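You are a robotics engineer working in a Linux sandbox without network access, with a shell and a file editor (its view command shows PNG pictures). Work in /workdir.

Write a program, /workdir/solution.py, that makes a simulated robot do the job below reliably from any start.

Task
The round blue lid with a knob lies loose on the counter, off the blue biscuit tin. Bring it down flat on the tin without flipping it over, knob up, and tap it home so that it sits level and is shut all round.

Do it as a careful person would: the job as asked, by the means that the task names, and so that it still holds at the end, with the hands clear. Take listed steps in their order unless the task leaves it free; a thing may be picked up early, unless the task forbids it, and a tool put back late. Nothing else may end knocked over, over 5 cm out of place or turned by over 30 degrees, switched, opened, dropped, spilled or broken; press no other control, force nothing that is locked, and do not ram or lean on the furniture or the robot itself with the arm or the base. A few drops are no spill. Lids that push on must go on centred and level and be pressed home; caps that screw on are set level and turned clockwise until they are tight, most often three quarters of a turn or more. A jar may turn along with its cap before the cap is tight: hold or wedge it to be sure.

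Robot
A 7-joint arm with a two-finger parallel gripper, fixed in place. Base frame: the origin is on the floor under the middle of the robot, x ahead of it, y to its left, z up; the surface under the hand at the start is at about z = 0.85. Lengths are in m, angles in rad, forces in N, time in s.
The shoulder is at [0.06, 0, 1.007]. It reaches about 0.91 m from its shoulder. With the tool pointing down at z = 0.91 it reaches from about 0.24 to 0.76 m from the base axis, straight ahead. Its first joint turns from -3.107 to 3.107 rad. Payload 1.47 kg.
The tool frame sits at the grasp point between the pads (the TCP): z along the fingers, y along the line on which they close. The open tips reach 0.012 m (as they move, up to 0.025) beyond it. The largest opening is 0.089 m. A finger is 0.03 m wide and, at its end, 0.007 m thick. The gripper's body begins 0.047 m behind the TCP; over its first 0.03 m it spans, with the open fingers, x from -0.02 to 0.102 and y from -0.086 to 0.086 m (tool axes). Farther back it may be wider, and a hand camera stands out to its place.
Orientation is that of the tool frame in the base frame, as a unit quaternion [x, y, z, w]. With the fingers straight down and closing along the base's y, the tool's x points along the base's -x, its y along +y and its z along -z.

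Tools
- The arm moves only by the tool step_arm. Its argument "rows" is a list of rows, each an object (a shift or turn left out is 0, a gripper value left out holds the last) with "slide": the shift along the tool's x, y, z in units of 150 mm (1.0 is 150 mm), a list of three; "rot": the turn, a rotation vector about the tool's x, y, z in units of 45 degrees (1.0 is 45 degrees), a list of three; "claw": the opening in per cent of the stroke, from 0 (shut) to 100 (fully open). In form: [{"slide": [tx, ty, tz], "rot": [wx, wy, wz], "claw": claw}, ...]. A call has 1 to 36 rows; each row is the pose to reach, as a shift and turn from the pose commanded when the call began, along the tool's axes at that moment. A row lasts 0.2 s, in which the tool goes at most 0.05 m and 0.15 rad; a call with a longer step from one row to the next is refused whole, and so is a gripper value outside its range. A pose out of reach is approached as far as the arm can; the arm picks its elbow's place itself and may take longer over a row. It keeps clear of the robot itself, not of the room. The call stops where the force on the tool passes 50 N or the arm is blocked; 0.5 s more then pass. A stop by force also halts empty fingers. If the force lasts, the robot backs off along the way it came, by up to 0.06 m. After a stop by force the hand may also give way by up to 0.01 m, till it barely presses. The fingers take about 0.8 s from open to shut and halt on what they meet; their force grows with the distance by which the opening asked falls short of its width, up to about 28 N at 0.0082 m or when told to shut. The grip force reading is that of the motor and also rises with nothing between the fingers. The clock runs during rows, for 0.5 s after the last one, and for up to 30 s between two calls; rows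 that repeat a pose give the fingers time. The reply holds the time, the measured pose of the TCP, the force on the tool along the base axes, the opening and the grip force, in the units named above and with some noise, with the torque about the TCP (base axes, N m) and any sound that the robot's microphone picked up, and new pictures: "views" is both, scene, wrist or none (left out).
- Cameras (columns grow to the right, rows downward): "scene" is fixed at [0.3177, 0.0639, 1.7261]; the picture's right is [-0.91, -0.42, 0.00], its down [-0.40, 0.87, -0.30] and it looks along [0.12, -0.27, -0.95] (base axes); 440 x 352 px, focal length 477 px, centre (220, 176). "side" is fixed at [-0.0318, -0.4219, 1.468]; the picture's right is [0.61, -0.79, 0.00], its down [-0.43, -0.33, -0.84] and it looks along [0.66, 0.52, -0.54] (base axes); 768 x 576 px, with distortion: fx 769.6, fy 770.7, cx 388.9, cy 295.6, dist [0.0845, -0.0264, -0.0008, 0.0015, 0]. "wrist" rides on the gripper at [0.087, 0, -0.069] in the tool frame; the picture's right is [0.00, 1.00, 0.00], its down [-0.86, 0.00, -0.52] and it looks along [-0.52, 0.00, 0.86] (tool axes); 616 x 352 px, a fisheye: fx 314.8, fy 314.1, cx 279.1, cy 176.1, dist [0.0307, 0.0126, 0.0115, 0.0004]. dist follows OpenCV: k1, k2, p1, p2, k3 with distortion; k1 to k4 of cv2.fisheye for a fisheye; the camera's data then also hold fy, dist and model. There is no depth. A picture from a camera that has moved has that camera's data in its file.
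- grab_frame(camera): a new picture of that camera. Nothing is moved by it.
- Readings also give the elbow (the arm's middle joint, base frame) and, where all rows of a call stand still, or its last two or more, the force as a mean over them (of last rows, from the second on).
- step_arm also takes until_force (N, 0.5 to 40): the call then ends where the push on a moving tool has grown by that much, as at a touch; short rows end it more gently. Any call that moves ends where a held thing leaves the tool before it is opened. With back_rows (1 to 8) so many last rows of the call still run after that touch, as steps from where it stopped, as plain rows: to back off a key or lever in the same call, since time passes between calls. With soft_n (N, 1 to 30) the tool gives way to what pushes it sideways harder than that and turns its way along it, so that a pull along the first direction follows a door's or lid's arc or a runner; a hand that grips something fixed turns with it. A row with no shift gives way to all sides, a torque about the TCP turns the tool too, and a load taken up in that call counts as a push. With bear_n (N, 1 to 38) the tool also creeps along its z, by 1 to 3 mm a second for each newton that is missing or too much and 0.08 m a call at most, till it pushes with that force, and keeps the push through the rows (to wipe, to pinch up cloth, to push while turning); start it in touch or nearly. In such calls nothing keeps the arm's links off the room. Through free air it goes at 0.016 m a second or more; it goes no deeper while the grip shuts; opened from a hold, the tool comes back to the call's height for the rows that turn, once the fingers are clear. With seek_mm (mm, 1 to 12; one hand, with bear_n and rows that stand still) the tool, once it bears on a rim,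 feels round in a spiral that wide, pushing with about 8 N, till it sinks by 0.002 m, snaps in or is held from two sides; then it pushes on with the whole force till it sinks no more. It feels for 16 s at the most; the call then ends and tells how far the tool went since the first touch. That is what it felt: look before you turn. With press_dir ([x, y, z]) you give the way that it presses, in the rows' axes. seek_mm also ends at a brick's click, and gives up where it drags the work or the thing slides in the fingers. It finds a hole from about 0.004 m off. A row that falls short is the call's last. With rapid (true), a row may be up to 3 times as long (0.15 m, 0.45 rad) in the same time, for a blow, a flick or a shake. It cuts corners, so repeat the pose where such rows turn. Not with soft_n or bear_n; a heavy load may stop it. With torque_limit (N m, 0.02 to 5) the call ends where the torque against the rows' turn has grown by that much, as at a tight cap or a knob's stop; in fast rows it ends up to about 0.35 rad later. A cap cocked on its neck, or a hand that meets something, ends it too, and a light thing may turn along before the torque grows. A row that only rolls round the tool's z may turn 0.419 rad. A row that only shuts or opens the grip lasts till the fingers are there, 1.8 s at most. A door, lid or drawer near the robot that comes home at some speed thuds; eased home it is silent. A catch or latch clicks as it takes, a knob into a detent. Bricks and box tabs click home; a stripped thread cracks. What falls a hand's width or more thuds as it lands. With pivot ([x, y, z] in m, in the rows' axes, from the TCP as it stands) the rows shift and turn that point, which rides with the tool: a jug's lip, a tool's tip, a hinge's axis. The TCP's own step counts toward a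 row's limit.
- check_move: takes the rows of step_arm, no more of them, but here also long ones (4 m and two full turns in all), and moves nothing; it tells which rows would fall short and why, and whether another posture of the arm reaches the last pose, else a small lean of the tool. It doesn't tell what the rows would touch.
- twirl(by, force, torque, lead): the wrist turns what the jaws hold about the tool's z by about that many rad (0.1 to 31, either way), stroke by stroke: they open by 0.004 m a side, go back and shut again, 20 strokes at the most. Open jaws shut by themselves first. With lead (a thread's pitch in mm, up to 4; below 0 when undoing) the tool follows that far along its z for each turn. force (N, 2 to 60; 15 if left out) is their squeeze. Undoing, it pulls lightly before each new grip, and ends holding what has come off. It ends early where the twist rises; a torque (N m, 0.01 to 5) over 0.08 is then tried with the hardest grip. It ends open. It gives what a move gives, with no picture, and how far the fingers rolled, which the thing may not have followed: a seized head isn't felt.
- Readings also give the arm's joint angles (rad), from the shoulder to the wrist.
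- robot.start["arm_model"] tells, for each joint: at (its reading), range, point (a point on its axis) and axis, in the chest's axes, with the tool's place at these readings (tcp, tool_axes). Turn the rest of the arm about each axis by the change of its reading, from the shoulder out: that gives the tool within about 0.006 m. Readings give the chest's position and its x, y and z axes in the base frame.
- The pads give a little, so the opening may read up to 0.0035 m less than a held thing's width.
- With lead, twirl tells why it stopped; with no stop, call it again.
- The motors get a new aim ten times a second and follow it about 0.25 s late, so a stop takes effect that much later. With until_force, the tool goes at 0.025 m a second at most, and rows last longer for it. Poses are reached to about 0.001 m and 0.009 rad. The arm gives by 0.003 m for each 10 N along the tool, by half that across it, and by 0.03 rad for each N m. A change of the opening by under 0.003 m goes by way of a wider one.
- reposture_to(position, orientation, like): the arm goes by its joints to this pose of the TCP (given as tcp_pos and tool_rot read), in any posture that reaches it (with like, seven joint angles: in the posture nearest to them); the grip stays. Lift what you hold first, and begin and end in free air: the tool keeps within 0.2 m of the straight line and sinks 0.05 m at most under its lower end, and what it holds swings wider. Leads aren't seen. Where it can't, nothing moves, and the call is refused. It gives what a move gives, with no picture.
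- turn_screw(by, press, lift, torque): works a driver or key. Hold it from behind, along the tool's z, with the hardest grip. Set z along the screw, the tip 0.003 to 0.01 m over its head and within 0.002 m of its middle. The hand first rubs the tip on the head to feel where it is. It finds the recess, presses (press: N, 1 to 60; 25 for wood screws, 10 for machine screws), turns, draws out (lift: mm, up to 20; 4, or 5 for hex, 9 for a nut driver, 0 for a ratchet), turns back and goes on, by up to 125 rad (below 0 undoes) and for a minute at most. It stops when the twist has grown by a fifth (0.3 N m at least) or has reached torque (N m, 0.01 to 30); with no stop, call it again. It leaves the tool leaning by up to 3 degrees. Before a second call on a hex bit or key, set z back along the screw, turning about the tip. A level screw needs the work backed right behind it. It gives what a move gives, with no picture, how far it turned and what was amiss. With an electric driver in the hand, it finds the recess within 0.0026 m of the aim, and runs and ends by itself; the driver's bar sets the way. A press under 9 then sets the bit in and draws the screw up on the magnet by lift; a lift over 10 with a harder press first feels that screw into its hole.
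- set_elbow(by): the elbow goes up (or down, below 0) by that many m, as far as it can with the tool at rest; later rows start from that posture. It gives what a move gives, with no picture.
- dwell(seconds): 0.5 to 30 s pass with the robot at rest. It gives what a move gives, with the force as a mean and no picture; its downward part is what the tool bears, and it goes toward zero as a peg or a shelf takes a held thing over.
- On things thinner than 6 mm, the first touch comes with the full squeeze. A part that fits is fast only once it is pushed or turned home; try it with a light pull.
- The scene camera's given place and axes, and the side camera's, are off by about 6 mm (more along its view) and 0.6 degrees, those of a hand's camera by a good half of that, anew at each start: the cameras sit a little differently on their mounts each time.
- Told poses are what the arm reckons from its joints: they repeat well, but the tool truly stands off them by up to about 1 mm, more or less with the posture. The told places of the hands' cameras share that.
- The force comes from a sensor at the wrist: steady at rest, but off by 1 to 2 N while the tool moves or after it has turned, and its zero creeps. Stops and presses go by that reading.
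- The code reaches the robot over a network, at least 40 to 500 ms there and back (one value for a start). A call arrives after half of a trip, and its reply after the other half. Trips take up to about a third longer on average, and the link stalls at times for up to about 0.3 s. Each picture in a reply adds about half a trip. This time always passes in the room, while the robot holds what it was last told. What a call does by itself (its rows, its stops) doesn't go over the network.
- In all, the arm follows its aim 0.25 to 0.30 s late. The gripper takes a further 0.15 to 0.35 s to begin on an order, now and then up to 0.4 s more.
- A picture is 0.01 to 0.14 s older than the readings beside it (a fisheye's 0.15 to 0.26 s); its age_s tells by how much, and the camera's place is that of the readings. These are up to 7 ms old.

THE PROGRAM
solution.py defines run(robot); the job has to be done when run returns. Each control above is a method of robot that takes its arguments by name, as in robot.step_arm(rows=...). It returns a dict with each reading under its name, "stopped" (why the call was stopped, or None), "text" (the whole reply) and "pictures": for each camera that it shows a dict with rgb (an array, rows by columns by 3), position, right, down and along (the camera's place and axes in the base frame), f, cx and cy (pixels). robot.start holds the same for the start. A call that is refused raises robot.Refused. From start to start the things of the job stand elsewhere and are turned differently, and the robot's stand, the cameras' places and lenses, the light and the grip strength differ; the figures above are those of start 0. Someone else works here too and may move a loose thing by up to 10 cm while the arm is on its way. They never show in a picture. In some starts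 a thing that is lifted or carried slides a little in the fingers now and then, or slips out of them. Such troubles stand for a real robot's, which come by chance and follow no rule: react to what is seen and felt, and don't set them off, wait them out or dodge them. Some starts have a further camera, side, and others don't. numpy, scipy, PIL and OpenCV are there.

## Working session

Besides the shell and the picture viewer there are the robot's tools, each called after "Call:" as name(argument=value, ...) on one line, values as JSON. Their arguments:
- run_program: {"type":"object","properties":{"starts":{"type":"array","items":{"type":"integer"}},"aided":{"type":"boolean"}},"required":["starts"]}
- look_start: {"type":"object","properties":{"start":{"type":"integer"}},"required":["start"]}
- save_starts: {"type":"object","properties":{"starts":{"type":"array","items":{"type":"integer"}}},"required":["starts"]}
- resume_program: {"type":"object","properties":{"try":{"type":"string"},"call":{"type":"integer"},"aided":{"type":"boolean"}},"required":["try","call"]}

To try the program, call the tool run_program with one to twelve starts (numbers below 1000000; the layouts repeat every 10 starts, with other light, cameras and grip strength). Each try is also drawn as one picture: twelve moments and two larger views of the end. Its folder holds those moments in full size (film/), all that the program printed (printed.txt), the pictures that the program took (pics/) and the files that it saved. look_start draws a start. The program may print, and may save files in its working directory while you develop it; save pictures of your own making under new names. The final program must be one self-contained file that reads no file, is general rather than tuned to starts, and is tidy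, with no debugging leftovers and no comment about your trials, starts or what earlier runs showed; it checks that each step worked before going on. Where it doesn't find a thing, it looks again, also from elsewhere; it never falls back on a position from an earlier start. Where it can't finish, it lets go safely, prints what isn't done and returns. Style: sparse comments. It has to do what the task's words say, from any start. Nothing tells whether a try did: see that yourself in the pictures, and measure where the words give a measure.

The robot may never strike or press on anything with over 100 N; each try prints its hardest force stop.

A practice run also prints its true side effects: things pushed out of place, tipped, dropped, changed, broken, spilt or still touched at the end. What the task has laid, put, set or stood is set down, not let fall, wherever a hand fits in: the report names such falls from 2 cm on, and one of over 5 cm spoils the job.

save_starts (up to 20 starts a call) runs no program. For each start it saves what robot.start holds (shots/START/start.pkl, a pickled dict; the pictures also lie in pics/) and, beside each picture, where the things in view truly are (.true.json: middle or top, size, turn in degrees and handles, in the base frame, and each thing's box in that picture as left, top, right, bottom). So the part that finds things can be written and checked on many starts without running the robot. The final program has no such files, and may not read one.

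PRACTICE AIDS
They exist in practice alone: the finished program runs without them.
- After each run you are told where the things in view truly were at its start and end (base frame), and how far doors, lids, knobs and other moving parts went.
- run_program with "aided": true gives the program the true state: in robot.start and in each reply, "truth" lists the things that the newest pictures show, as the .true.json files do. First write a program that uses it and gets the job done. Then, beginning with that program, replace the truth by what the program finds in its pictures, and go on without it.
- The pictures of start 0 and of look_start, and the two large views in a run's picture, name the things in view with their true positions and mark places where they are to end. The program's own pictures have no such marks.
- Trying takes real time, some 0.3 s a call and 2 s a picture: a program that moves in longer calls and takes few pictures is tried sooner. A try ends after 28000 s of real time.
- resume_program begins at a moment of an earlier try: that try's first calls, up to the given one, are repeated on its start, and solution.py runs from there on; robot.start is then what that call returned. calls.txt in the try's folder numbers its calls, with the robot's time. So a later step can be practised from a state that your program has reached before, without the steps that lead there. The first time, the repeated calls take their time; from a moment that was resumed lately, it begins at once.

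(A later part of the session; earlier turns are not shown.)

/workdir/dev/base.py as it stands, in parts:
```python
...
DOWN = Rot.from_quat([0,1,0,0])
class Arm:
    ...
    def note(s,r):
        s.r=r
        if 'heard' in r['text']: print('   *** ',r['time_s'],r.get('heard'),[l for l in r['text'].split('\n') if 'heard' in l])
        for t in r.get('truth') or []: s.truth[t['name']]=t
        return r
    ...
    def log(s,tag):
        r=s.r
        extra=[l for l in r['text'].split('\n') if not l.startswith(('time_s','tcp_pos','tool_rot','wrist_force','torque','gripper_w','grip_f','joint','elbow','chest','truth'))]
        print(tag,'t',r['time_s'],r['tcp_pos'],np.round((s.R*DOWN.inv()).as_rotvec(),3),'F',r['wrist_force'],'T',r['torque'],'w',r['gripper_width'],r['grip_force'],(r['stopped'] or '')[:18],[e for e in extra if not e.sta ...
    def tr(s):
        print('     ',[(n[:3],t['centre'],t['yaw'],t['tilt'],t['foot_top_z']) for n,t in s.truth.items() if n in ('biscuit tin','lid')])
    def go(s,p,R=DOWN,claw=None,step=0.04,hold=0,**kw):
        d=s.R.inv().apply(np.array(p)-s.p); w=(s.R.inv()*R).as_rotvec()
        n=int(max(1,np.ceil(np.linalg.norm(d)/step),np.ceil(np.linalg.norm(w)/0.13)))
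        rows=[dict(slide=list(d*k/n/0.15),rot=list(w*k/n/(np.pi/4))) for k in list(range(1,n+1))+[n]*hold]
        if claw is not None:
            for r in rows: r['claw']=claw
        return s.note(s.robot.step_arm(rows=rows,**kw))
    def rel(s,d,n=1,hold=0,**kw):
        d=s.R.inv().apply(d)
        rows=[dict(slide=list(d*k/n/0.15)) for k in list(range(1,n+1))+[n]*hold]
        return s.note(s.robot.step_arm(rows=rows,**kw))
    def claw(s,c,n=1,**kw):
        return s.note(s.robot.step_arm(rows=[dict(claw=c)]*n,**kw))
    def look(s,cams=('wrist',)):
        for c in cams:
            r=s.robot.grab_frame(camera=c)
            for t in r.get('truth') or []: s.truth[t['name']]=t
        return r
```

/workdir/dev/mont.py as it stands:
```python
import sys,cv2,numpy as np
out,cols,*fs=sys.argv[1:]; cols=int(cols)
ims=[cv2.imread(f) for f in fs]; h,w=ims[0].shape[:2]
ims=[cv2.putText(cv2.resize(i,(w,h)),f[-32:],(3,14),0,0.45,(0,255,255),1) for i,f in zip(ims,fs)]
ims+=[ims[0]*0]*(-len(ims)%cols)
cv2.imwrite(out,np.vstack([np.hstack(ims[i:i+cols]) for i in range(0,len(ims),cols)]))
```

```bash
cd /workdir; python3 dev/mont.py /tmp/a.png 2 shots/{1,11,10}/pics/000_side.png shots/0/pics/000_scene.png
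```

```text
(no output)
```

View /tmp/a.png

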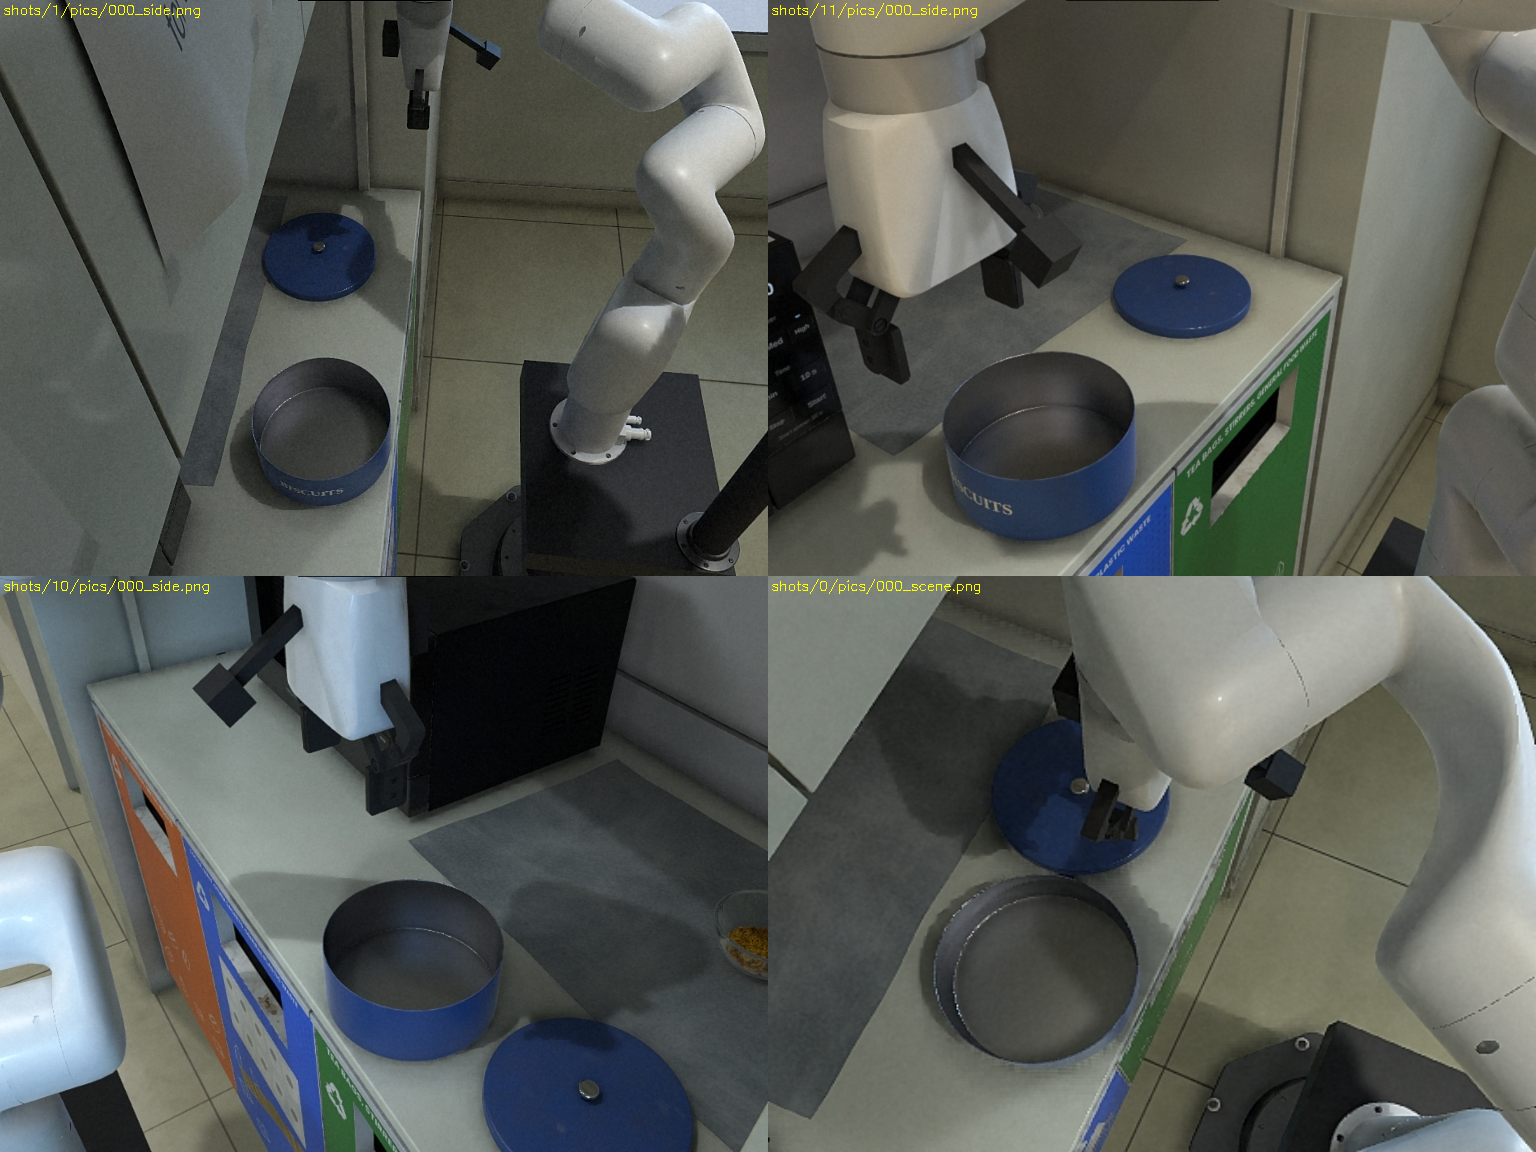

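Call:
save_starts(starts=[20,21,22,23,24,25,26,27,28,29,30,31,32,33,34,35,36,37,38,39])

```text
shots/20: start.pkl, pics/000_scene.true.json, pics/000_wrist.true.json, pics/000_side.true.json
shots/21: start.pkl, pics/000_scene.true.json, pics/000_wrist.true.json, pics/000_side.true.json
shots/22: start.pkl, pics/000_scene.true.json, pics/000_wrist.true.json, pics/000_side.true.json
shots/23: start.pkl, pics/000_scene.true.json, pics/000_wrist.true.json, pics/000_side.true.json
shots/24: start.pkl, pics/000_scene.true.json, pics/000_wrist.true.json, pics/000_side.true.json
shots/25: start.pkl, pics/000_scene.true.json, pics/000_wrist.true.json, pics/000_side.true.json
shots/26: start.pkl, pics/000_scene.true.json, pics/000_wrist.true.json, pics/000_side.true.json
shots/27: start.pkl, pics/000_scene.true.json, pics/000_wrist.true.json, pics/000_side.true.json
shots/28: start.pkl, pics/000_scene.true.json, pics/000_wrist.true.json, pics/000_side.true.json
shots/29: start.pkl, pics/000_scene.true.json, pics/000_wrist.true.json, pics/000_side.true.json
shots/30: start.pkl, pics/000_scene.true.json, pics/000_wrist.true.json, pics/000_side.true.json
shots/31: start.pkl, pics/000_scene.true.json, pics/000_wrist.true.json, pics/000_side.true.json
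shots/32: start.pkl, pics/000_scene.true.json, pics/000_wrist.true.json, pics/000_side.true.json
shots/33: start.pkl, pics/000_scene.true.json, pics/000_wrist.true.json, pics/000_side.true.json
shots/34: start.pkl, pics/000_scene.true.json, pics/000_wrist.true.json, pics/000_side.true.json
shots/35: start.pkl, pics/000_scene.true.json, pics/000_wrist.true.json, pics/000_side.true.json
shots/36: start.pkl, pics/000_scene.true.json, pics/000_wrist.true.json, pics/000_side.true.json
shots/37: start.pkl, pics/000_scene.true.json, pics/000_wrist.true.json, pics/000_side.true.json
shots/38: start.pkl, pics/000_scene.true.json, pics/000_wrist.true.json, pics/000_side.true.json
shots/39: start.pkl, pics/000_scene.true.json, pics/000_wrist.true.json, pics/000_side.true.json
```

```bash
cd /workdir; python3 - <<'E'
import json,numpy as np,cv2
def ray(f,u,v):
    c=json.load(open(f)); K=np.array([[c['f'],0,c['cx']],[0,c.get('fy',c['f']),c['cy']],[0,0,1]])
    x,y=cv2.undistortPoints(np.array([[[u,v]]],float),K,np.array(c.get('dist',[0]*5),float))[0,0]
    return np.array(c['position']),x*np.array(c['right'])+y*np.array(c['down'])+np.array(c['along'])
p1,d1=ray('shots/1/pics/000_side.json',213,350); p2,d2=ray('shots/0/pics/000_scene.json',108,0)
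t=np.linalg.solve(np.c_[d1[[0,2]],-d2[[0,2]]],(p2-p1)[[0,2]]); print('cupboard',p1+t[0]*d1)
for uv in [(1342-768,277),(1190-768,225),(1170-768,472)]:
    p,d=ray('shots/11/pics/000_side.json',*uv); print(p+d*(0.85-p[2])/d[2])
p,d=ray('shots/10/pics/000_side.json',412,817-576); print('mw corner',p+d*(0.86-p[2])/d[2])
import pickle
for s in range(40):
    d=pickle.load(open(f'shots/{s}/start.pkl','rb'))
    T={t['name']:t for t in json.load(open(f'shots/{s}/pics/000_scene.true.json'))['things']}
    if s>=20: print(s,d['tcp_pos'],d['joint angles'],[T[n]['centre'] for n in ('biscuit tin','lid') if n in T])
E
```

```text
cupboard [0.46293132 0.3848366  1.47361505]
[ 0.36604727 -0.43223587  0.85      ]
[ 0.64476447 -0.44202512  0.85      ]
[0.3573724  0.04626874 0.85      ]
mw corner [0.65516006 0.24059922 0.86      ]
20 [0.3601, 0.1542, 1.1135] [1.094, -0.527, -0.442, 2.054, -0.216, 1.573, -2.435] [[0.477, -0.025, 0.892]]
21 [0.3066, 0.0934, 1.1765] [1.112, -0.726, -0.393, 1.972, -0.267, 1.847, -2.402] [[0.475, 0.125, 0.892]]
22 [0.389, 0.2321, 1.1235] [0.815, -0.243, -0.169, 1.841, -0.04, 1.539, -2.489] [[0.574, -0.003, 0.892]]
23 [0.4223, 0.183, 1.1261] [1.199, -0.288, -0.602, 1.822, -0.162, 1.557, -2.525] [[0.561, 0.24, 0.892]]
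24 [0.4199, -0.229, 1.1883] [-0.569, -0.093, 0.003, 1.501, -0.002, 1.733, 2.578] [[0.643, 0.006, 0.893], [0.64, -0.24, 0.867]]
25 [0.3859, -0.0699, 1.2125] [-1.772, -0.792, 0.756, 1.632, 0.588, 2.063, 2.26] [[0.64, 0.012, 0.893]]
26 [0.2985, -0.3637, 1.1601] [-0.963, -0.099, -0.023, 1.593, -0.003, 1.646, 2.154] [[0.697, -0.044, 0.894]]
27 [0.46, 0.0503, 1.13] [1.538, -0.595, -0.983, 1.787, -0.49, 1.696, -2.564] [[0.522, 0.013, 0.892], [0.54, -0.29, 0.867]]
28 [0.3861, 0.0648, 1.1799] [1.604, -0.785, -0.745, 1.784, -0.539, 1.936, -2.327] [[0.64, -0.112, 0.894]]
29 [0.317, -0.0471, 1.1751] [-1.543, -0.97, 0.56, 1.943, 0.518, 2.037, 2.19] [[0.671, -0.029, 0.894]]
30 [0.3186, 0.036, 1.2125] [1.246, -0.777, -0.503, 1.812, -0.382, 2.011, -2.436] [[0.477, -0.025, 0.892]]
31 [0.3445, 0.0972, 1.1676] [1.381, -0.73, -0.581, 1.925, -0.389, 1.838, -2.325] [[0.475, 0.125, 0.892]]
32 [0.3006, 0.1112, 1.1596] [1.063, -0.719, -0.344, 2.04, -0.23, 1.785, -2.391] [[0.574, -0.003, 0.892]]
33 [0.3898, -0.229, 1.1682] [-0.731, -0.208, 0.105, 1.681, 0.021, 1.663, 2.515] [[0.561, 0.24, 0.892], [0.59, -0.24, 0.867]]
34 [0.4768, 0.2392, 1.1325] [0.354, 0.038, 0.173, 1.52, -0.007, 1.585, -2.616] [[0.643, 0.006, 0.893]]
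35 [0.2948, -0.2767, 1.1845] [-0.485, -0.328, -0.286, 1.724, -0.093, 1.731, 2.368] [[0.64, 0.012, 0.893]]
36 [0.3197, 0.0158, 1.1717] [1.093, -0.836, -0.494, 1.983, -0.382, 1.908, -2.525] [[0.697, -0.044, 0.894]]
37 [0.433, -0.0495, 1.1605] [-1.649, -0.744, 0.895, 1.74, 0.585, 1.868, 2.428] [[0.522, 0.013, 0.892], [0.54, -0.29, 0.867]]
38 [0.3738, 0.1165, 1.1494] [1.192, -0.559, -0.553, 1.927, -0.284, 1.698, -2.47] [[0.64, -0.112, 0.894]]
39 [0.3637, 0.0171, 1.1637] [1.297, -0.815, -0.648, 1.918, -0.482, 1.887, -2.484] [[0.671, -0.029, 0.894]]
```

```bash
cd /workdir; python3 dev/mont.py /tmp/a.png 2 shots/{8,9}/pics/000_side.png
```

```text
(no output)
```

View /tmp/a.png

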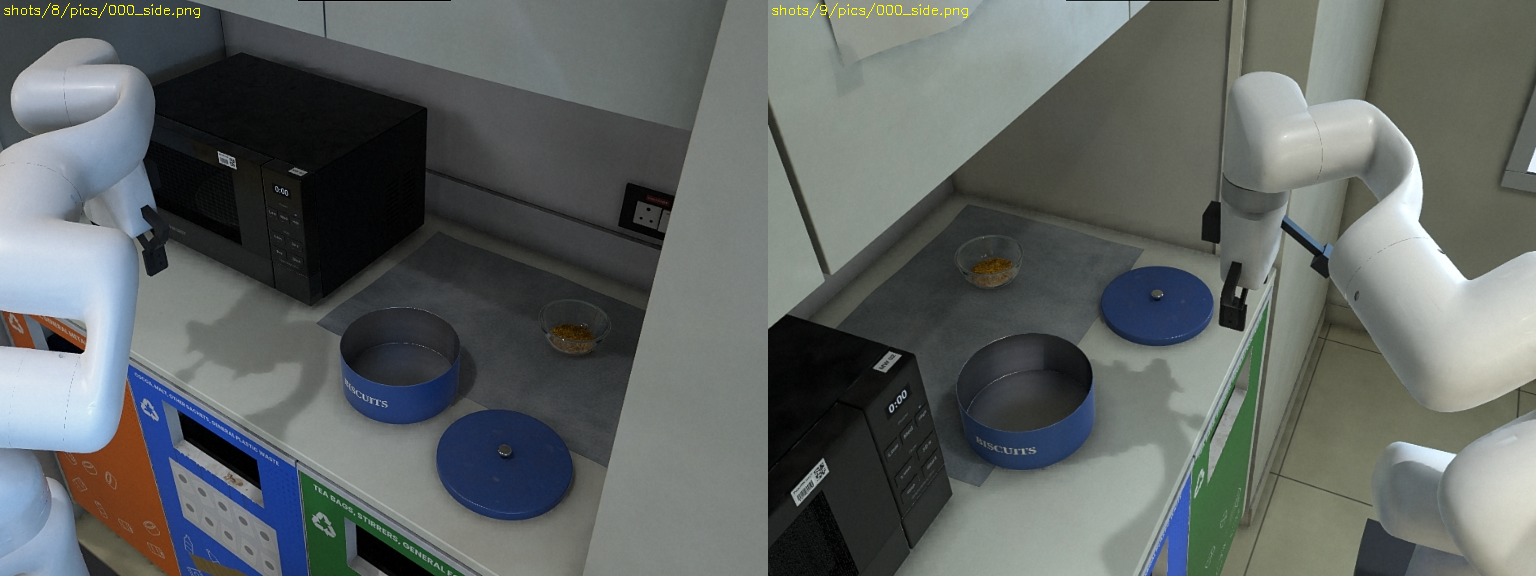

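```bash
cd /workdir; python3 - <<'E'
import json,numpy as np,cv2
def ray(f,u,v):
    c=json.load(open(f)); K=np.array([[c['f'],0,c['cx']],[0,c.get('fy',c['f']),c['cy']],[0,0,1]])
    x,y=cv2.undistortPoints(np.array([[[u,v]]],float),K,np.array(c.get('dist',[0]*5),float))[0,0]
    return np.array(c['position']),x*np.array(c['right'])+y*np.array(c['down'])+np.array(c['along'])
for a,b in (((326,37),(827-768,275)),((300,178),(915-768,355))):
    p1,d1=ray('shots/8/pics/000_side.json',*a); p2,d2=ray('shots/9/pics/000_side.json',*b)
    t=np.linalg.lstsq(np.c_[d1,-d2],(p2-p1))[0]; print(p1+t[0]*d1,p2+t[1]*d2)
E
```

```text
[0.79752224 0.15867787 1.31853207] [0.75002633 0.17703926 1.25054819]
[0.69650552 0.14267133 1.11666293] [0.7008626  0.14154766 1.12094963]
```

```bash
cd /workdir; cat > dev/vis.py <<'E'
import cv2
import numpy as np
from scipy import ndimage
from scipy.optimize import least_squares
from scipy.spatial.transform import Rotation as Rot

COUNTER_Z = 0.85
TIN_R, TIN_H = 0.098, 0.085
LID_R, LID_H = 0.101, 0.017
UP = np.array([0.0, 0.0, 1.0])

def unit(v):
    return v / (np.linalg.norm(v, axis=-1, keepdims=True) + 1e-12)

class View:
    def __init__(self, pic, hand=None):
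        self.pic = pic
        self.eye = np.array(pic["position"], float)
        self.axes = np.array([pic["right"], pic["down"], pic["along"]], float)
        self.rgb = cv2.GaussianBlur(np.asarray(pic["rgb"], np.float32), (0, 0), 0.7)
        self.log = np.log(self.rgb + 12)
        tint = self.log[..., 2] - 0.6 * self.log[..., 0] - 0.4 * self.log[..., 1]
        self.tint = tint - np.percentile(tint, 20)
        self.blue = np.clip((self.tint - 0.35) / 0.2, 0, 1)
        self.free = np.ones(tint.shape, np.float32)
        if hand is not None:
            pos, rot, width = hand
            for side in (-1, 1):
                y = width / 2
                for box in (((-.019, .019), (y - .004, y + .014), (-.03, .028 - 1.6*width**2)),((-.02, .02), (y - .006, y + .04), (-.05, -.012 - 1.6*width**2))):
                    corners = np.stack(np.meshgrid(*box), -1).reshape(-1, 3) * [1, side, 1]
                    self.hide(pos + rot.apply(corners))

    def hide(self, points):
        cv2.fillConvexPoly(self.free, cv2.convexHull(np.round(self.project(points)).astype(np.int32)), 0)

    def project(self, points):
        x, y, z = np.moveaxis((points - self.eye) @ self.axes.T, -1, 0)
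        pic, k = self.pic, self.pic.get("dist")
        if pic.get("model") == "fisheye":
            r = np.hypot(x, y) + 1e-12
            t = np.minimum(np.arctan2(r, z), 1.6)
            scale = t * np.polyval([*k[3::-1], 1], t * t) / r
            x, y = x * scale, y * scale
        else:
            z = np.maximum(z, np.hypot(x, y))
            x, y = x / z, y / z
            if k is not None:
                r2 = x * x + y * y
                scale = np.polyval([k[4], k[1], k[0], 1], r2) + 2 * (k[2] * y + k[3] * x)
                x, y = x * scale + k[3] * r2, y * scale + k[2] * r2
        return np.stack([pic["f"] * x + pic["cx"], pic.get("fy", pic["f"]) * y + pic["cy"]], -1)

def sample(image, px):
    flat = px.reshape(-1, px.shape[-2], 2).astype(np.float32)
    out = cv2.remap(image, flat, None, cv2.INTER_LINEAR)
    return out.reshape(px.shape[:-1] + image.shape[2:])

def spokes(normal, count):
    u = unit(np.cross([0.0, 1.0, 0.0], normal))[..., None, :]
    v = np.cross(normal[..., None, :], u)
    a = np.arange(count)[:, None] * 2 * np.pi / count
    return np.cos(a) * u + np.sin(a) * v

def across(px):
    t = np.roll(px, -1, -2) - np.roll(px, 1, -2)
    return unit(np.stack([-t[..., 1], t[..., 0]], -1))

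def lid_score(view, top, normal):
    out = spokes(normal, 32)
    ring = top[:, None] + LID_R * out
    near = ((view.eye - ring) * out).sum(-1, keepdims=True) > 0
    ring = ring - near * LID_H * normal[..., None, :]
    a, b = view.project(ring - 0.008 * out), view.project(ring + 0.008 * out)
    seen = sample(view.free, a) * sample(view.free, b)
    edge = (seen * sample(view.blue, a) * (1 - sample(view.blue, b))).mean(-1)
    face = view.project(top[:, None] + out * np.resize([0.035, 0.07], (32, 1)))
    free = sample(view.free, face)
    return edge * ((sample(view.blue, face) * free).sum(-1) / (free.sum(-1) + 1)) ** 2

def tin_score(view, top, normal):
    out = spokes(normal, 32)
    ring = top[:, None] + TIN_R * out
    a, b = view.project(ring - 0.007 * out), view.project(ring + 0.007 * out)
    seen = sample(view.free, a) * sample(view.free, b)
    step = np.linalg.norm(sample(view.log, a) - sample(view.log, b), axis=-1)
    edge = (seen * np.minimum(step / 0.5, 1)).mean(-1)
    hollow = 1 - sample(view.blue, view.project(top[:, None] + out * np.resize([0.04, 0.085], (32, 1)))).mean(-1)
    near = np.clip((unit(view.eye - ring) * out).sum(-1) * 5, 0, 1)
    wall = view.project(ring - TIN_H / 2 * UP)
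    foot = view.project(ring - TIN_H * UP + 0.012 * out)
    near = near * sample(view.free, wall)
    paint = (near * sample(view.blue, wall) * (1 - sample(view.blue, foot))).sum(-1)
    return edge * hollow ** 2 * (paint + 0.5) / (near.sum(-1) + 2)

def scan(views, score, height):
    grid = np.stack(np.meshgrid(np.arange(0.25, 0.95, 0.01), np.arange(-0.7, 0.7, 0.01), [COUNTER_Z + height]), -1)[:, :, 0]
    maps = [score(v, grid.reshape(-1, 3), UP).reshape(grid.shape[:2]) for v in views]
    total = sum(ndimage.maximum_filter(m, 3) + 0.1 * m for m in maps)
    best = np.unravel_index(total.argmax(), total.shape)
    far = np.linalg.norm(grid-grid[best],axis=-1)>0.08
    return grid[best], total[best], total[far].max(), [round(float(ndimage.maximum_filter(m, 3)[best]),2) for m in maps]
E
cat > dev/t1.py <<'E'
import sys,pickle,json,time; sys.path.insert(0,'dev')
from vis import *
for s in range(40):
    d=pickle.load(open(f'shots/{s}/start.pkl','rb'))
    T={t['name']:t for t in json.load(open(f'shots/{s}/pics/000_scene.true.json'))['things']}
    t0=time.time()
    V=[View(p,(np.array(d['tcp_pos']),Rot.from_quat(d['tool_rot']),d['gripper_width']) if k=='wrist' else None) for k,p in d['pictures'].items() if k!='side']
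    t=scan(V,tin_score,TIN_H); l=scan(V,lid_score,LID_H)
    print(s,'tin err',np.round((t[0]-T['biscuit tin']['centre'])[:2]*1000),'%.2f %.2f'%t[1:3],t[3],'lid',l[0][:2].round(2),'%.2f %.2f'%l[1:3],l[3],'%.1fs'%(time.time()-t0))
    if s<6:
        v=V[1]; cv2.imwrite(f'/tmp/f{s}.png',(v.rgb*(0.5+0.5*v.free[...,None])+(1-v.free[...,None])*[60,0,0]+v.blue[...,None]*[0,80,0])[...,::-1])
E
python3 dev/t1.py; python3 dev/mont.py /tmp/a.png 3 /tmp/f[0-5].png
```

```text
0 tin err [3. 5.] 0.69 0.26 [0.09, 0.54] lid [ 0.54 -0.24] 1.01 0.09 [0.21, 0.72] 0.4s
1 tin err [-5.  5.] 1.33 0.27 [0.52, 0.72] lid [ 0.54 -0.24] 1.53 0.10 [0.67, 0.73] 0.3s
2 tin err [-4.  3.] 0.75 0.21 [0.12, 0.57] lid [ 0.59 -0.29] 0.98 0.07 [0.34, 0.56] 0.3s
3 tin err [-1.  0.] 1.39 0.25 [0.57, 0.71] lid [ 0.59 -0.24] 1.98 0.24 [0.93, 0.9] 0.3s
4 tin err [-3. -6.] 0.77 0.28 [0.48, 0.22] lid [ 0.63 -0.24] 1.72 0.35 [0.93, 0.64] 0.3s
5 tin err [0. 8.] 0.75 0.23 [0.27, 0.42] lid [ 0.64 -0.29] 1.48 0.08 [0.85, 0.49] 0.3s
6 tin err [3. 4.] 0.69 0.23 [0.58, 0.06] lid [ 0.64 -0.34] 1.98 0.13 [0.91, 0.91] 0.3s
7 tin err [ 8. -3.] 0.61 0.26 [0.04, 0.51] lid [ 0.55 -0.3 ] 1.31 0.08 [0.53, 0.68] 0.3s
8 tin err [10.  2.] 0.74 0.24 [0.46, 0.21] lid [ 0.59 -0.34] 1.60 0.10 [0.93, 0.52] 0.3s
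9 tin err [  9. -11.] 1.25 0.25 [0.54, 0.62] lid [ 0.59 -0.35] 1.57 0.08 [0.86, 0.58] 0.3s
10 tin err [ 3. -5.] 0.58 0.25 [0.06, 0.46] lid [ 0.54 -0.25] 1.03 0.07 [0.07, 0.86] 0.3s
11 tin err [ 5. -5.] 1.05 0.22 [0.6, 0.37] lid [ 0.55 -0.25] 1.35 0.07 [0.86, 0.4] 0.3s
12 tin err [6. 3.] 0.75 0.27 [0.19, 0.5] lid [ 0.59 -0.28] 1.69 0.08 [0.88, 0.68] 0.3s
13 tin err [ -1. -10.] 1.05 0.27 [0.5, 0.46] lid [ 0.59 -0.24] 0.99 0.08 [0.28, 0.63] 0.3s
14 tin err [17.  4.] 0.35 0.23 [0.28, 0.05] lid [ 0.65 -0.24] 1.69 0.10 [0.94, 0.64] 0.3s
15 tin err [-10.  -2.] 0.64 0.24 [0.2, 0.4] lid [ 0.63 -0.3 ] 1.44 0.09 [0.85, 0.48] 0.3s
16 tin err [3. 4.] 0.69 0.19 [0.41, 0.23] lid [ 0.64 -0.33] 1.73 0.12 [0.92, 0.68] 0.3s
17 tin err [ 8. -3.] 0.84 0.21 [0.27, 0.51] lid [ 0.54 -0.29] 1.89 0.07 [0.93, 0.87] 0.3s
18 tin err [-10.  -8.] 0.69 0.24 [0.34, 0.29] lid [ 0.58 -0.35] 1.50 0.11 [0.66, 0.71] 0.3s
19 tin err [-1. -1.] 0.85 0.28 [0.49, 0.29] lid [ 0.59 -0.34] 1.46 0.07 [0.92, 0.41] 0.4s
20 tin err [-7. -5.] 1.15 0.27 [0.51, 0.54] lid [ 0.53 -0.25] 1.25 0.17 [0.92, 0.22] 0.4s
21 tin err [-5. -5.] 0.93 0.33 [0.17, 0.68] lid [ 0.55 -0.23] 1.48 0.10 [0.88, 0.5] 0.4s
22 tin err [ 6. 13.] 0.93 0.30 [0.51, 0.35] lid [ 0.59 -0.28] 1.38 0.07 [0.94, 0.34] 0.4s
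23 tin err [-1.  0.] 0.61 0.31 [0.05, 0.5] lid [ 0.58 -0.24] 1.24 0.08 [0.68, 0.45] 0.3s
24 tin err [ 7. -6.] 0.65 0.20 [0.19, 0.41] lid [ 0.64 -0.24] 1.65 0.07 [0.86, 0.67] 0.3s
25 tin err [ 0. -2.] 0.77 0.25 [0.12, 0.59] lid [ 0.64 -0.3 ] 1.50 0.08 [0.76, 0.62] 0.3s
26 tin err [13. 14.] 0.69 0.22 [0.59, 0.03] lid [ 0.65 -0.33] 1.98 0.09 [0.92, 0.93] 0.3s
27 tin err [8. 7.] 0.69 0.19 [0.55, 0.08] lid [ 0.54 -0.28] 1.64 0.12 [0.93, 0.59] 0.3s
28 tin err [ 0. -8.] 0.48 0.29 [0.15, 0.28] lid [ 0.59 -0.35] 1.86 0.09 [0.89, 0.82] 0.3s
29 tin err [9. 9.] 1.24 0.25 [0.5, 0.64] lid [ 0.6  -0.33] 1.47 0.09 [0.92, 0.43] 0.3s
30 tin err [13. -5.] 0.95 0.21 [0.38, 0.48] lid [ 0.55 -0.24] 1.49 0.10 [0.84, 0.51] 0.3s
31 tin err [ 5. -5.] 1.13 0.37 [0.5, 0.55] lid [ 0.54 -0.25] 1.70 0.08 [0.81, 0.74] 0.3s
32 tin err [-4.  3.] 0.91 0.22 [0.32, 0.5] lid [ 0.58 -0.28] 1.44 0.08 [0.82, 0.51] 0.3s
33 tin err [9. 0.] 1.46 0.23 [0.57, 0.78] lid [ 0.59 -0.24] 1.48 0.22 [0.56, 0.8] 0.3s
34 tin err [ 7. -6.] 0.88 0.19 [0.46, 0.36] lid [ 0.64 -0.25] 1.13 0.10 [0.79, 0.25] 0.3s
35 tin err [ 0. -2.] 0.37 0.21 [0.23, 0.11] lid [ 0.64 -0.3 ] 1.81 0.10 [0.85, 0.83] 0.3s
36 tin err [ 3. -6.] 1.13 0.24 [0.49, 0.55] lid [ 0.64 -0.34] 1.44 0.13 [0.88, 0.44] 0.3s
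37 tin err [ 8. -3.] 0.88 0.23 [0.46, 0.35] lid [ 0.56 -0.29] 1.51 0.08 [0.9, 0.49] 0.3s
38 tin err [10. -8.] 0.47 0.35 [0.16, 0.27] lid [ 0.59 -0.34] 1.57 0.31 [0.92, 0.51] 0.3s
39 tin err [-11.   9.] 1.18 0.34 [0.4, 0.7] lid [ 0.58 -0.33] 1.53 0.07 [0.91, 0.52] 0.3s[ WARN:0@0.745] global loadsave.cpp:1063 imwrite_ Unsupported depth image for selected encoder is fallbacked to CV_8U.
```

View /tmp/a.png

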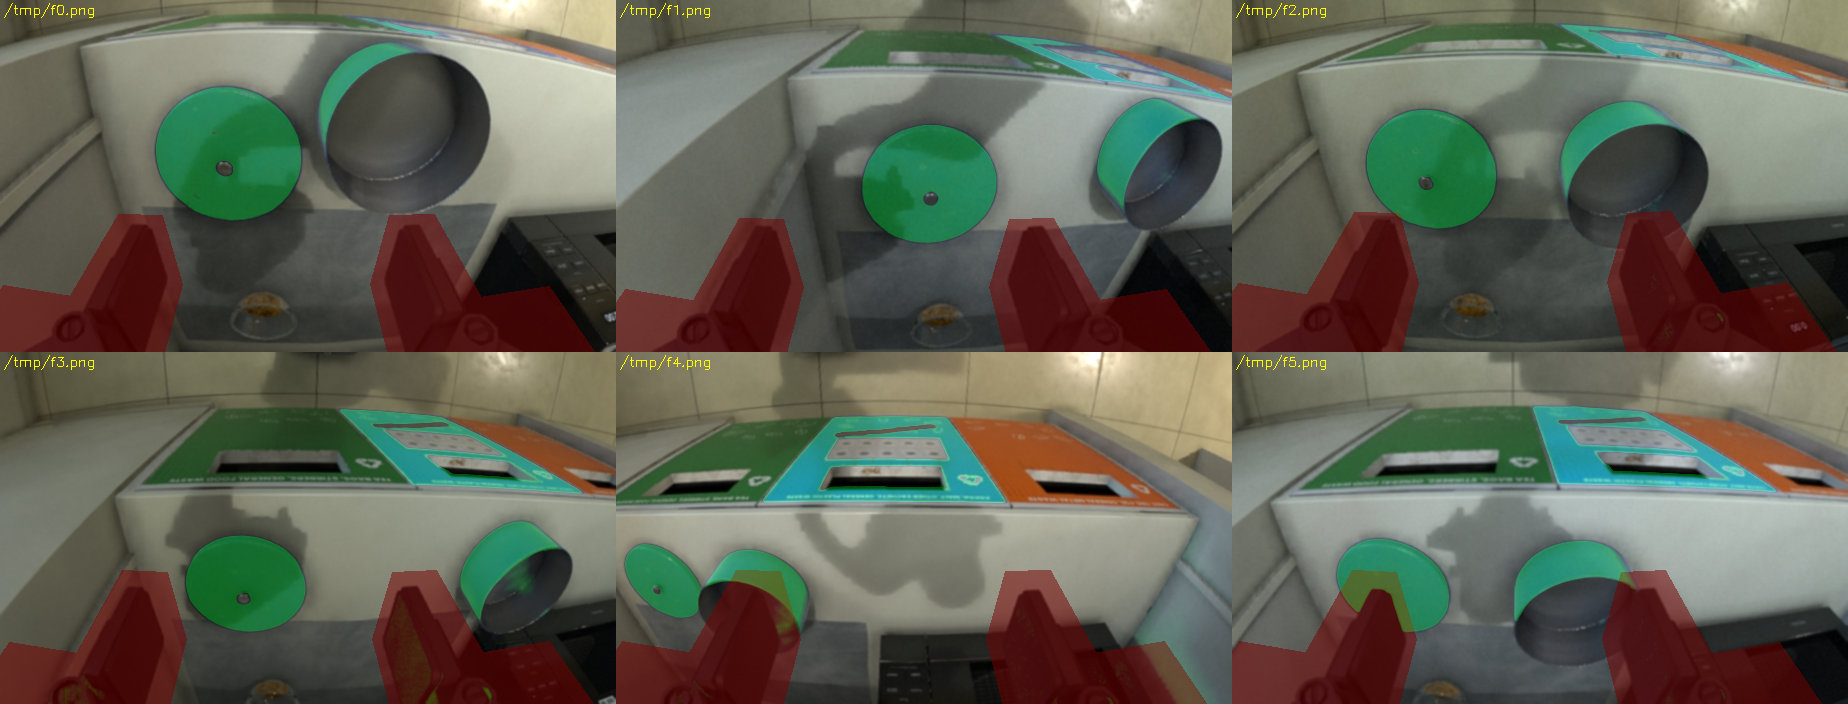

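```bash
cd /workdir; cat > dev/e5.py <<'E'
def facing(psi): return Rot.from_rotvec([0,0,psi])*DOWN
def az(p): return np.arctan2(p[1],p[0]-0.06)
def run(robot):
    a=Arm(robot); rec=[]
    def shot(tag,cams=('wrist',)):
        for c in cams:
            r=a.look((c,)); rec.append(dict(tag=tag,cam=c,pic=r['pictures'][c],pos=a.p,rot=a.r['tool_rot'],w=a.r['gripper_width'],truth=dict(a.truth)))
        print(tag,a.r['tcp_pos'],a.r['joint angles'],a.r['elbow'],a.r['stopped']); a.tr()
        pickle.dump(rec,open('rec.pkl','wb'))
    V=[View(p,(a.p,a.R,0.089) if k=='wrist' else None) for k,p in a.r['pictures'].items()]
    T=scan(V,tin_score,TIN_H)[0]; L=scan(V,lid_score,LID_H)[0]
    print(a.r['joint angles'])
    sign=np.sign(a.r['joint angles'][6])
    S=np.array([0.36,0.08,1.09])
    a.go([min(a.p[0],0.4),a.p[1],1.09],a.R)
    a.go(S,facing(az(S)+sign*0.8)); print(a.r['joint angles'])
    if sign>0:
        tot=-(2*np.pi-1.6)
        a.note(robot.step_arm(rows=[dict(rot=[0,0,tot*k/13/(np.pi/4)]) for k in range(1,14)])); a.log('roll'); print(a.r['joint angles'])
    a.note(robot.set_elbow(by=0.2)); a.log('elbow')
    a.go(S,facing(az(S)-0.8)); shot('stage',('wrist','scene'))
    def tin(): return np.array(a.truth['biscuit tin']['centre'][:2]+[0.935])
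    R=facing(az(T)-0.95)
    a.go(T+R.apply([0.02,-0.06,-0.12]),R,hold=1); shot('tinA')
    a.go(tin()+R.apply([0.02,0.03,-0.12]),R,hold=1); shot('tinB')
    a.go(tin()+R.apply([0,0,-0.035]),R,hold=1); shot('tinC')
    a.go(tin()+[0,0,0.09],R)
    RL=facing(az(L)-0.8)
    a.go(L+RL.apply([0.02,0,-0.15]),RL,hold=1); shot('lidA')
    L=np.array(a.truth['lid']['centre'])
    a.go(L+[0,0,0.07],RL,claw=55,hold=2); shot('lidB')
    L=np.array(a.truth['lid']['centre'])
    a.go(L+[0,0,0.04],RL,step=0.01)
    a.rel([0,0,-0.025],n=12,until_force=2); a.log('touch'); a.rel([0,0,0.004]); shot('pre'); a.claw(0); a.log('grip'); shot('grip')
    a.rel([0,0,0.105],n=6,hold=1); shot('lift',('wrist','scene'))
    a.go(tin()+[-0.03,-0.15,0.062],R,step=0.02,hold=1); shot('asideA',('wrist','scene'))
    a.go(tin()+[-0.045,-0.06,0.062],R,step=0.02,hold=1); shot('asideB')
    a.go(tin()+[0,0,0.05],R,step=0.02,hold=1); shot('over')
    a.rel([0,0,-0.028],n=20,until_force=2); a.log('set'); shot('set')
    a.claw(55); a.rel([0,0,0.07],n=3,hold=1); shot('end')
E
cat dev/base.py dev/vis.py dev/e5.py > solution.py
```

```text
(no output)
```

Call:
run_program(starts=[1,2,3,4,5,6,7,8,9,10], aided=true)

```text
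start 1: the program ran to its end; ended at 48 s after 39 calls; force stops 0; side effects: none; picture: runs/007_start1/film.png
truly, at the start (base frame, m): biscuit tin middle [0.475, 0.125, 0.892], turned 178.0 degrees; lid middle [0.54, -0.24, 0.867], turned -90.0 degrees
truly, at the end (base frame, m): biscuit tin middle [0.475, 0.125, 0.892], turned 178.0 degrees; lid middle [0.475, 0.125, 0.939], turned -54.0 degrees; microwave high power button middle [0.645, 0.253, 1.043], slid to -0.0 (shut 0.0, open 0.001); microwave 10 s button middle [0.645, 0.26, 0.994], slid to -0.0 (shut 0.0, open 0.001); microwave start button middle [0.645, 0.26, 0.961], slid to -0.0 (shut 0.0, open 0.001); microwave medium power button middle [0.645, 0.281, 1.043], slid to -0.0 (shut 0.0, open 0.001); microwave 1 min button middle [0.645, 0.302, 0.994], slid to -0.0 (shut 0.0, open 0.001); microwave low power button middle [0.645, 0.309, 1.043], slid to -0.0 (shut 0.0, open 0.001); microwave stop button middle [0.645, 0.302, 0.961], slid to -0.0 (shut 0.0, open 0.001)
truly, parts that move: microwave high power button slides from 0 (shut) to 1 (open) mm: -0 at the start, -0 to -0 on the way, -0 at the end; microwave 10 s button slides from 0 (shut) to 1 (open) mm: -0 at the start, -0 to -0 on the way, -0 at the end; microwave medium power button slides from 0 (shut) to 1 (open) mm: -0 at the start, -0 to -0 on the way, -0 at the end; microwave start button slides from 0 (shut) to 1 (open) mm: -0 at the start, -0 to -0 on the way, -0 at the end; microwave low power button slides from 0 (shut) to 1 (open) mm: -0 at the start, -0 to -0 on the way, -0 at the end; microwave 1 min button slides from 0 (shut) to 1 (open) mm: -0 at the start, -0 to -0 on the way, -0 at the end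; microwave stop button slides from 0 (shut) to 1 (open) mm: -0 at the start, -0 to -0 on the way, -0 at the end; microwave door turns from 0 (shut) to 100 (open) degrees: 0 at the start, 0 to 0 on the way, 0 at the end
 ('lid', [0.54, -0.24, 0.867], -90.0, 0, [0.85, 0.884])]
touch t 26.6 [0.5399, -0.2403, 0.891] [-0.002  0.    -1.27 ] F [-0.4, 0.3, 0.6] T [0.01, -0.02, 0.01] w 0.0488 0.0 stopped in row 10: []
pre [0.54, -0.2399, 0.8954] [0.098, 0.353, -0.625, 1.876, 0.243, 0.991, -2.503] [0.2031, -0.017, 1.267] None
      [('bis', [0.475, 0.125, 0.892], 178.0, 0, [0.85, 0.935]), ('lid', [0.54, -0.24, 0.867], -90.0, 0, [0.85, 0.884])]
grip t 29.3 [0.5399, -0.2399, 0.8954] [-0.002  0.    -1.27 ] F [0.0, 0.3, -0.2] T [0.0, -0.14, 0.01] w 0.0212 27.3  ['mean force: [0.06, 0.21, 0.03]']
grip [0.5399, -0.2399, 0.8954] [0.098, 0.353, -0.625, 1.874, 0.243, 0.991, -2.503] [0.2031, -0.017, 1.267] None
      [('bis', [0.475, 0.125, 0.892], 178.0, 0, [0.85, 0.935]), ('lid', [0.54, -0.24, 0.867], -90.0, 0, [0.85, 0.884])]
lift [0.5398, -0.2404, 1.0003] [0.094, 0.251, -0.634, 1.684, 0.154, 1.258, -2.443] [0.1761, -0.0198, 1.2799] None
      [('bis', [0.475, 0.125, 0.892], 178.0, 0, [0.85, 0.935]), ('lid', [0.54, -0.241, 0.972], -90.0, 0, [0.954, 0.989])]
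asideA [0.4445, -0.0253, 0.9974] [0.382, -0.33, -0.4, 2.26, -0.134, 1.19, -2.447] [0.0218, -0.037, 1.2998] None
      [('bis', [0.475, 0.125, 0.892], 178.0, 0, [0.85, 0.935]), ('lid', [0.445, -0.026, 0.969], -55.0, 1, [0.951, 0.987])]
asideB [0.4305, 0.0646, 0.9971] [0.457, -0.347, -0.255, 2.292, -0.091, 1.187, -2.244] [0.019, -0.035, 1.3001] None
      [('bis', [0.475, 0.125, 0.892], 178.0, 0, [0.85, 0.935]), ('lid', [0.431, 0.064, 0.969], -54.0, 1, [0.95, 0.987])]
over [0.4746, 0.1255, 0.9848] [0.511, -0.136, -0.208, 2.135, -0.028, 1.138, -2.18] [0.0751, -0.004, 1.3039] None
      [('bis', [0.475, 0.125, 0.892], 178.0, 0, [0.85, 0.935]), ('lid', [0.475, 0.125, 0.956], -54.0, 1, [0.938, 0.975])]
set t 44.1 [0.4749, 0.1254, 0.9678] [-0.002  0.002 -0.643] F [0.0, -0.1, 0.8] T [-0.04, 0.09, 0.01] w 0.0212 28.2 stopped in row 15: []
set [0.4749, 0.1254, 0.9678] [0.508, -0.119, -0.208, 2.166, -0.028, 1.093, -2.182] [0.0789, -0.0009, 1.3038] stopped in row 15: the force on the tool changed by as much as was asked; the commanded pose now lies on the row's line, as far along as the tool got
      [('bis', [0.475, 0.125, 0.892], 178.0, 0, [0.85, 0.935]), ('lid', [0.475, 0.125, 0.939], -54.0, 0, [0.922, 0.957])]
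end [0.4742, 0.1254, 1.0378] [0.506, -0.159, -0.195, 2.005, -0.031, 1.293, -2.176] [0.069, -0.0071, 1.3038] None
      [('bis', [0.475, 0.125, 0.892], 178.0, 0, [0.85, 0.935]), ('lid', [0.475, 0.125, 0.939], -54.0, 0, [0.922, 0.956])]

start 2: the program ran to its end; ended at 45 s after 39 calls; force stops 0; side effects: none; picture: runs/007_start2/film.png
truly, at the start (base frame, m): biscuit tin middle [0.574, -0.003, 0.892], turned 121.0 degrees; lid middle [0.59, -0.29, 0.867], turned -90.0 degrees
truly, at the end (base frame, m): biscuit tin middle [0.574, -0.003, 0.892], turned 121.0 degrees; microwave high power button middle [0.695, 0.203, 1.043], slid to -0.0 (shut 0.0, open 0.001); microwave 10 s button middle [0.695, 0.21, 0.994], slid to -0.0 (shut 0.0, open 0.001); microwave start button middle [0.695, 0.21, 0.961], slid to -0.0 (shut 0.0, open 0.001); microwave medium power button middle [0.695, 0.231, 1.043], slid to -0.0 (shut 0.0, open 0.001); microwave 1 min button middle [0.695, 0.252, 0.994], slid to -0.0 (shut 0.0, open 0.001); microwave low power button middle [0.695, 0.259, 1.043], slid to -0.0 (shut 0.0, open 0.001); microwave stop button middle [0.695, 0.252, 0.961], slid to -0.0 (shut 0.0, open 0.001); lid middle [0.588, -0.289, 0.868], turned -88.0 degrees; counter mat middle [0.875, -0.145, 0.851], its own corners [[0.675, 0.156, 0.851], [0.677, -0.439, 0.851], [1.079, -0.442, 0.851], [1.077, 0.154, 0.851]], 100% lying open; glass rice bowl middle [0.9, -0.25, 0.88], turned -89.0 degrees; torn sachet corner middle [0.438, 0.165, 0.639], turned -86.0 degrees
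truly, parts that move: microwave high power button slides from 0 (shut) to 1 (open) mm: -0 at the start, -0 to -0 on the way, -0 at the end; microwave medium power button slides from 0 (shut) to 1 (open) mm: -0 at the start, -0 to -0 on the way, -0 at the end; microwave 10 s button slides from 0 (shut) to 1 (open) mm: -0 at the start, -0 to -0 on the way, -0 at the end; microwave start button slides from 0 (shut) to 1 (open) mm: -0 at the start, -0 to -0 on the way, -0 at the end; microwave low power button slides from 0 (shut) to 1 (open) mm: -0 at the start, -0 to -0 on the way, -0 at the end; microwave 1 min button slides from 0 (shut) to 1 (open) mm: -0 at the start, -0 to -0 on the way, -0 at the end; microwave stop button slides from 0 (shut) to 1 (open) mm: -0 at the start, -0 to -0 on the way, -0 at the end
, 1.2312] None
      [('bis', [0.574, -0.003, 0.892], 121.0, 0, [0.85, 0.935]), ('lid', [0.59, -0.29, 0.867], -90.0, 0, [0.85, 0.884])]
touch t 24.6 [0.5902, -0.2906, 0.8918] [-0.002  0.004 -1.31 ] F [-0.4, 0.0, 0.7] T [0.01, -0.02, 0.0] w 0.0488 0.1 stopped in row 9:  []
pre [0.5898, -0.2906, 0.8961] [-0.007, 0.611, -0.648, 1.529, 0.387, 1.138, -2.566] [0.262, -0.0328, 1.2231] None
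      [('bis', [0.574, -0.003, 0.892], 121.0, 0, [0.85, 0.935]), ('lid', [0.59, -0.29, 0.867], -90.0, 0, [0.85, 0.884])]
grip t 27.1 [0.59, -0.2906, 0.8962] [-0.002  0.004 -1.31 ] F [0.4, 0.0, -0.2] T [0.0, -0.06, 0.04] w 0.0211 22.6  ['mean force: [0.03, 0.09, -0.01]']
grip [0.59, -0.2906, 0.8962] [-0.007, 0.611, -0.648, 1.529, 0.387, 1.138, -2.566] [0.262, -0.0328, 1.2231] None
      [('bis', [0.574, -0.003, 0.892], 121.0, 0, [0.85, 0.935]), ('lid', [0.589, -0.29, 0.867], -90.0, 0, [0.85, 0.884])]
lift [0.5902, -0.2907, 0.9944] [-0.044, 0.538, -0.648, 1.337, 0.319, 1.37, -2.519] [0.2448, -0.04, 1.2369] stopped in row 7: the held thing left the tool; the commanded pose is now the measured one
      [('bis', [0.574, -0.003, 0.892], 121.0, 0, [0.85, 0.935]), ('lid', [0.588, -0.289, 0.868], -88.0, 0, [0.85, 0.885])]
asideA [0.5444, -0.1528, 0.9975] [0.23, 0.126, -0.567, 1.826, 0.072, 1.208, -2.529] [0.145, -0.009, 1.292] None
      [('bis', [0.574, -0.003, 0.892], 121.0, 0, [0.85, 0.935]), ('lid', [0.588, -0.289, 0.868], -88.0, 0, [0.85, 0.885])]
asideB [0.5284, -0.0624, 0.996] [0.335, -0.012, -0.464, 1.97, -0.007, 1.18, -2.297] [0.109, -0.0079, 1.3009] None
      [('bis', [0.574, -0.003, 0.892], 121.0, 0, [0.85, 0.935]), ('lid', [0.588, -0.289, 0.868], -88.0, 0, [0.85, 0.885])]
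over [0.574, -0.0032, 0.9852] [0.374, 0.147, -0.407, 1.824, 0.063, 1.183, -2.227] [0.1519, 0.0141, 1.2899] None
      [('bis', [0.574, -0.003, 0.892], 121.0, 0, [0.85, 0.935]), ('lid', [0.588, -0.289, 0.868], -88.0, 0, [0.85, 0.885])]
set t 41.0 [0.5735, -0.0037, 0.9574] [ 0.     0.    -0.968] F [0.3, 0.1, 0.0] T [-0.01, 0.04, 0.0] w 0.0 18.4  []
set [0.5735, -0.0037, 0.9574] [0.368, 0.166, -0.4, 1.883, 0.072, 1.107, -2.234] [0.1569, 0.0152, 1.2879] None
      [('bis', [0.574, -0.003, 0.892], 121.0, 0, [0.85, 0.935]), ('lid', [0.588, -0.289, 0.868], -88.0, 0, [0.85, 0.885])]
end [0.5735, -0.0035, 1.0278] [0.36, 0.127, -0.393, 1.724, 0.051, 1.299, -2.218] [0.1469, 0.0111, 1.2919] None
      [('bis', [0.574, -0.003, 0.892], 121.0, 0, [0.85, 0.935]), ('lid', [0.588, -0.289, 0.868], -88.0, 0, [0.85, 0.885])]

start 3: the program ran to its end; ended at 49 s after 39 calls; force stops 0; side effects: none; picture: runs/007_start3/film.png
truly, at the start (base frame, m): biscuit tin middle [0.561, 0.24, 0.892], turned 98.0 degrees; lid middle [0.59, -0.24, 0.867], turned -90.0 degrees
truly, at the end (base frame, m): biscuit tin middle [0.562, 0.24, 0.892], turned 98.0 degrees; lid middle [0.562, 0.239, 0.939], turned -49.0 degrees; microwave high power button middle [0.695, 0.253, 1.043], slid to -0.0 (shut 0.0, open 0.001); microwave medium power button middle [0.695, 0.281, 1.043], slid to -0.0 (shut 0.0, open 0.001); microwave 10 s button middle [0.695, 0.26, 0.994], slid to -0.0 (shut 0.0, open 0.001); microwave low power button middle [0.695, 0.309, 1.043], slid to -0.0 (shut 0.0, open 0.001); microwave 1 min button middle [0.695, 0.302, 0.994], slid to -0.0 (shut 0.0, open 0.001); microwave start button middle [0.695, 0.26, 0.961], slid to -0.0 (shut 0.0, open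 0.001); microwave stop button middle [0.695, 0.302, 0.961], slid to -0.0 (shut 0.0, open 0.001); microwave door middle [0.711, 0.54, 0.997], turned to 0.0 degrees (shut 0.0, open 100.0); microwave middle [0.881, 0.494, 0.99], turned -90.0 degrees; torn sachet corner middle [0.438, 0.215, 0.639], turned -86.0 degrees
truly, parts that move: microwave high power button slides from 0 (shut) to 1 (open) mm: -0 at the start, -0 to -0 on the way, -0 at the end; microwave 10 s button slides from 0 (shut) to 1 (open) mm: -0 at the start, -0 to -0 on the way, -0 at the end; microwave medium power button slides from 0 (shut) to 1 (open) mm: -0 at the start, -0 to -0 on the way, -0 at the end; microwave start button slides from 0 (shut) to 1 (open) mm: -0 at the start, -0 to -0 on the way, -0 at the end; microwave low power button slides from 0 (shut) to 1 (open) mm: -0 at the start, -0 to -0 on the way, -0 at the end; microwave 1 min button slides from 0 (shut) to 1 (open) mm: -0 at the start, -0 to -0 on the way, -0 at the end; microwave stop button slides from 0 (shut) to 1 (open) mm: -0 at the start, -0 to -0 on the way, -0 at the end; microwave door turns from 0 (shut) to 100 (open) degrees: 0 at the start, 0 to 0 on the way, 0 at the end
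0.24, 0.892], 98.0, 0, [0.85, 0.935]), ('lid', [0.59, -0.24, 0.867], -90.0, 0, [0.85, 0.884])]
touch t 27.8 [0.5901, -0.2397, 0.8912] [-0.002  0.002 -1.23 ] F [-0.4, 0.1, 0.7] T [0.0, -0.03, 0.0] w 0.0488 0.0 stopped in row 10: []
pre [0.5903, -0.2396, 0.8954] [-0.084, 0.471, -0.41, 1.663, 0.208, 1.052, -2.47] [0.2331, -0.0359, 1.2462] None
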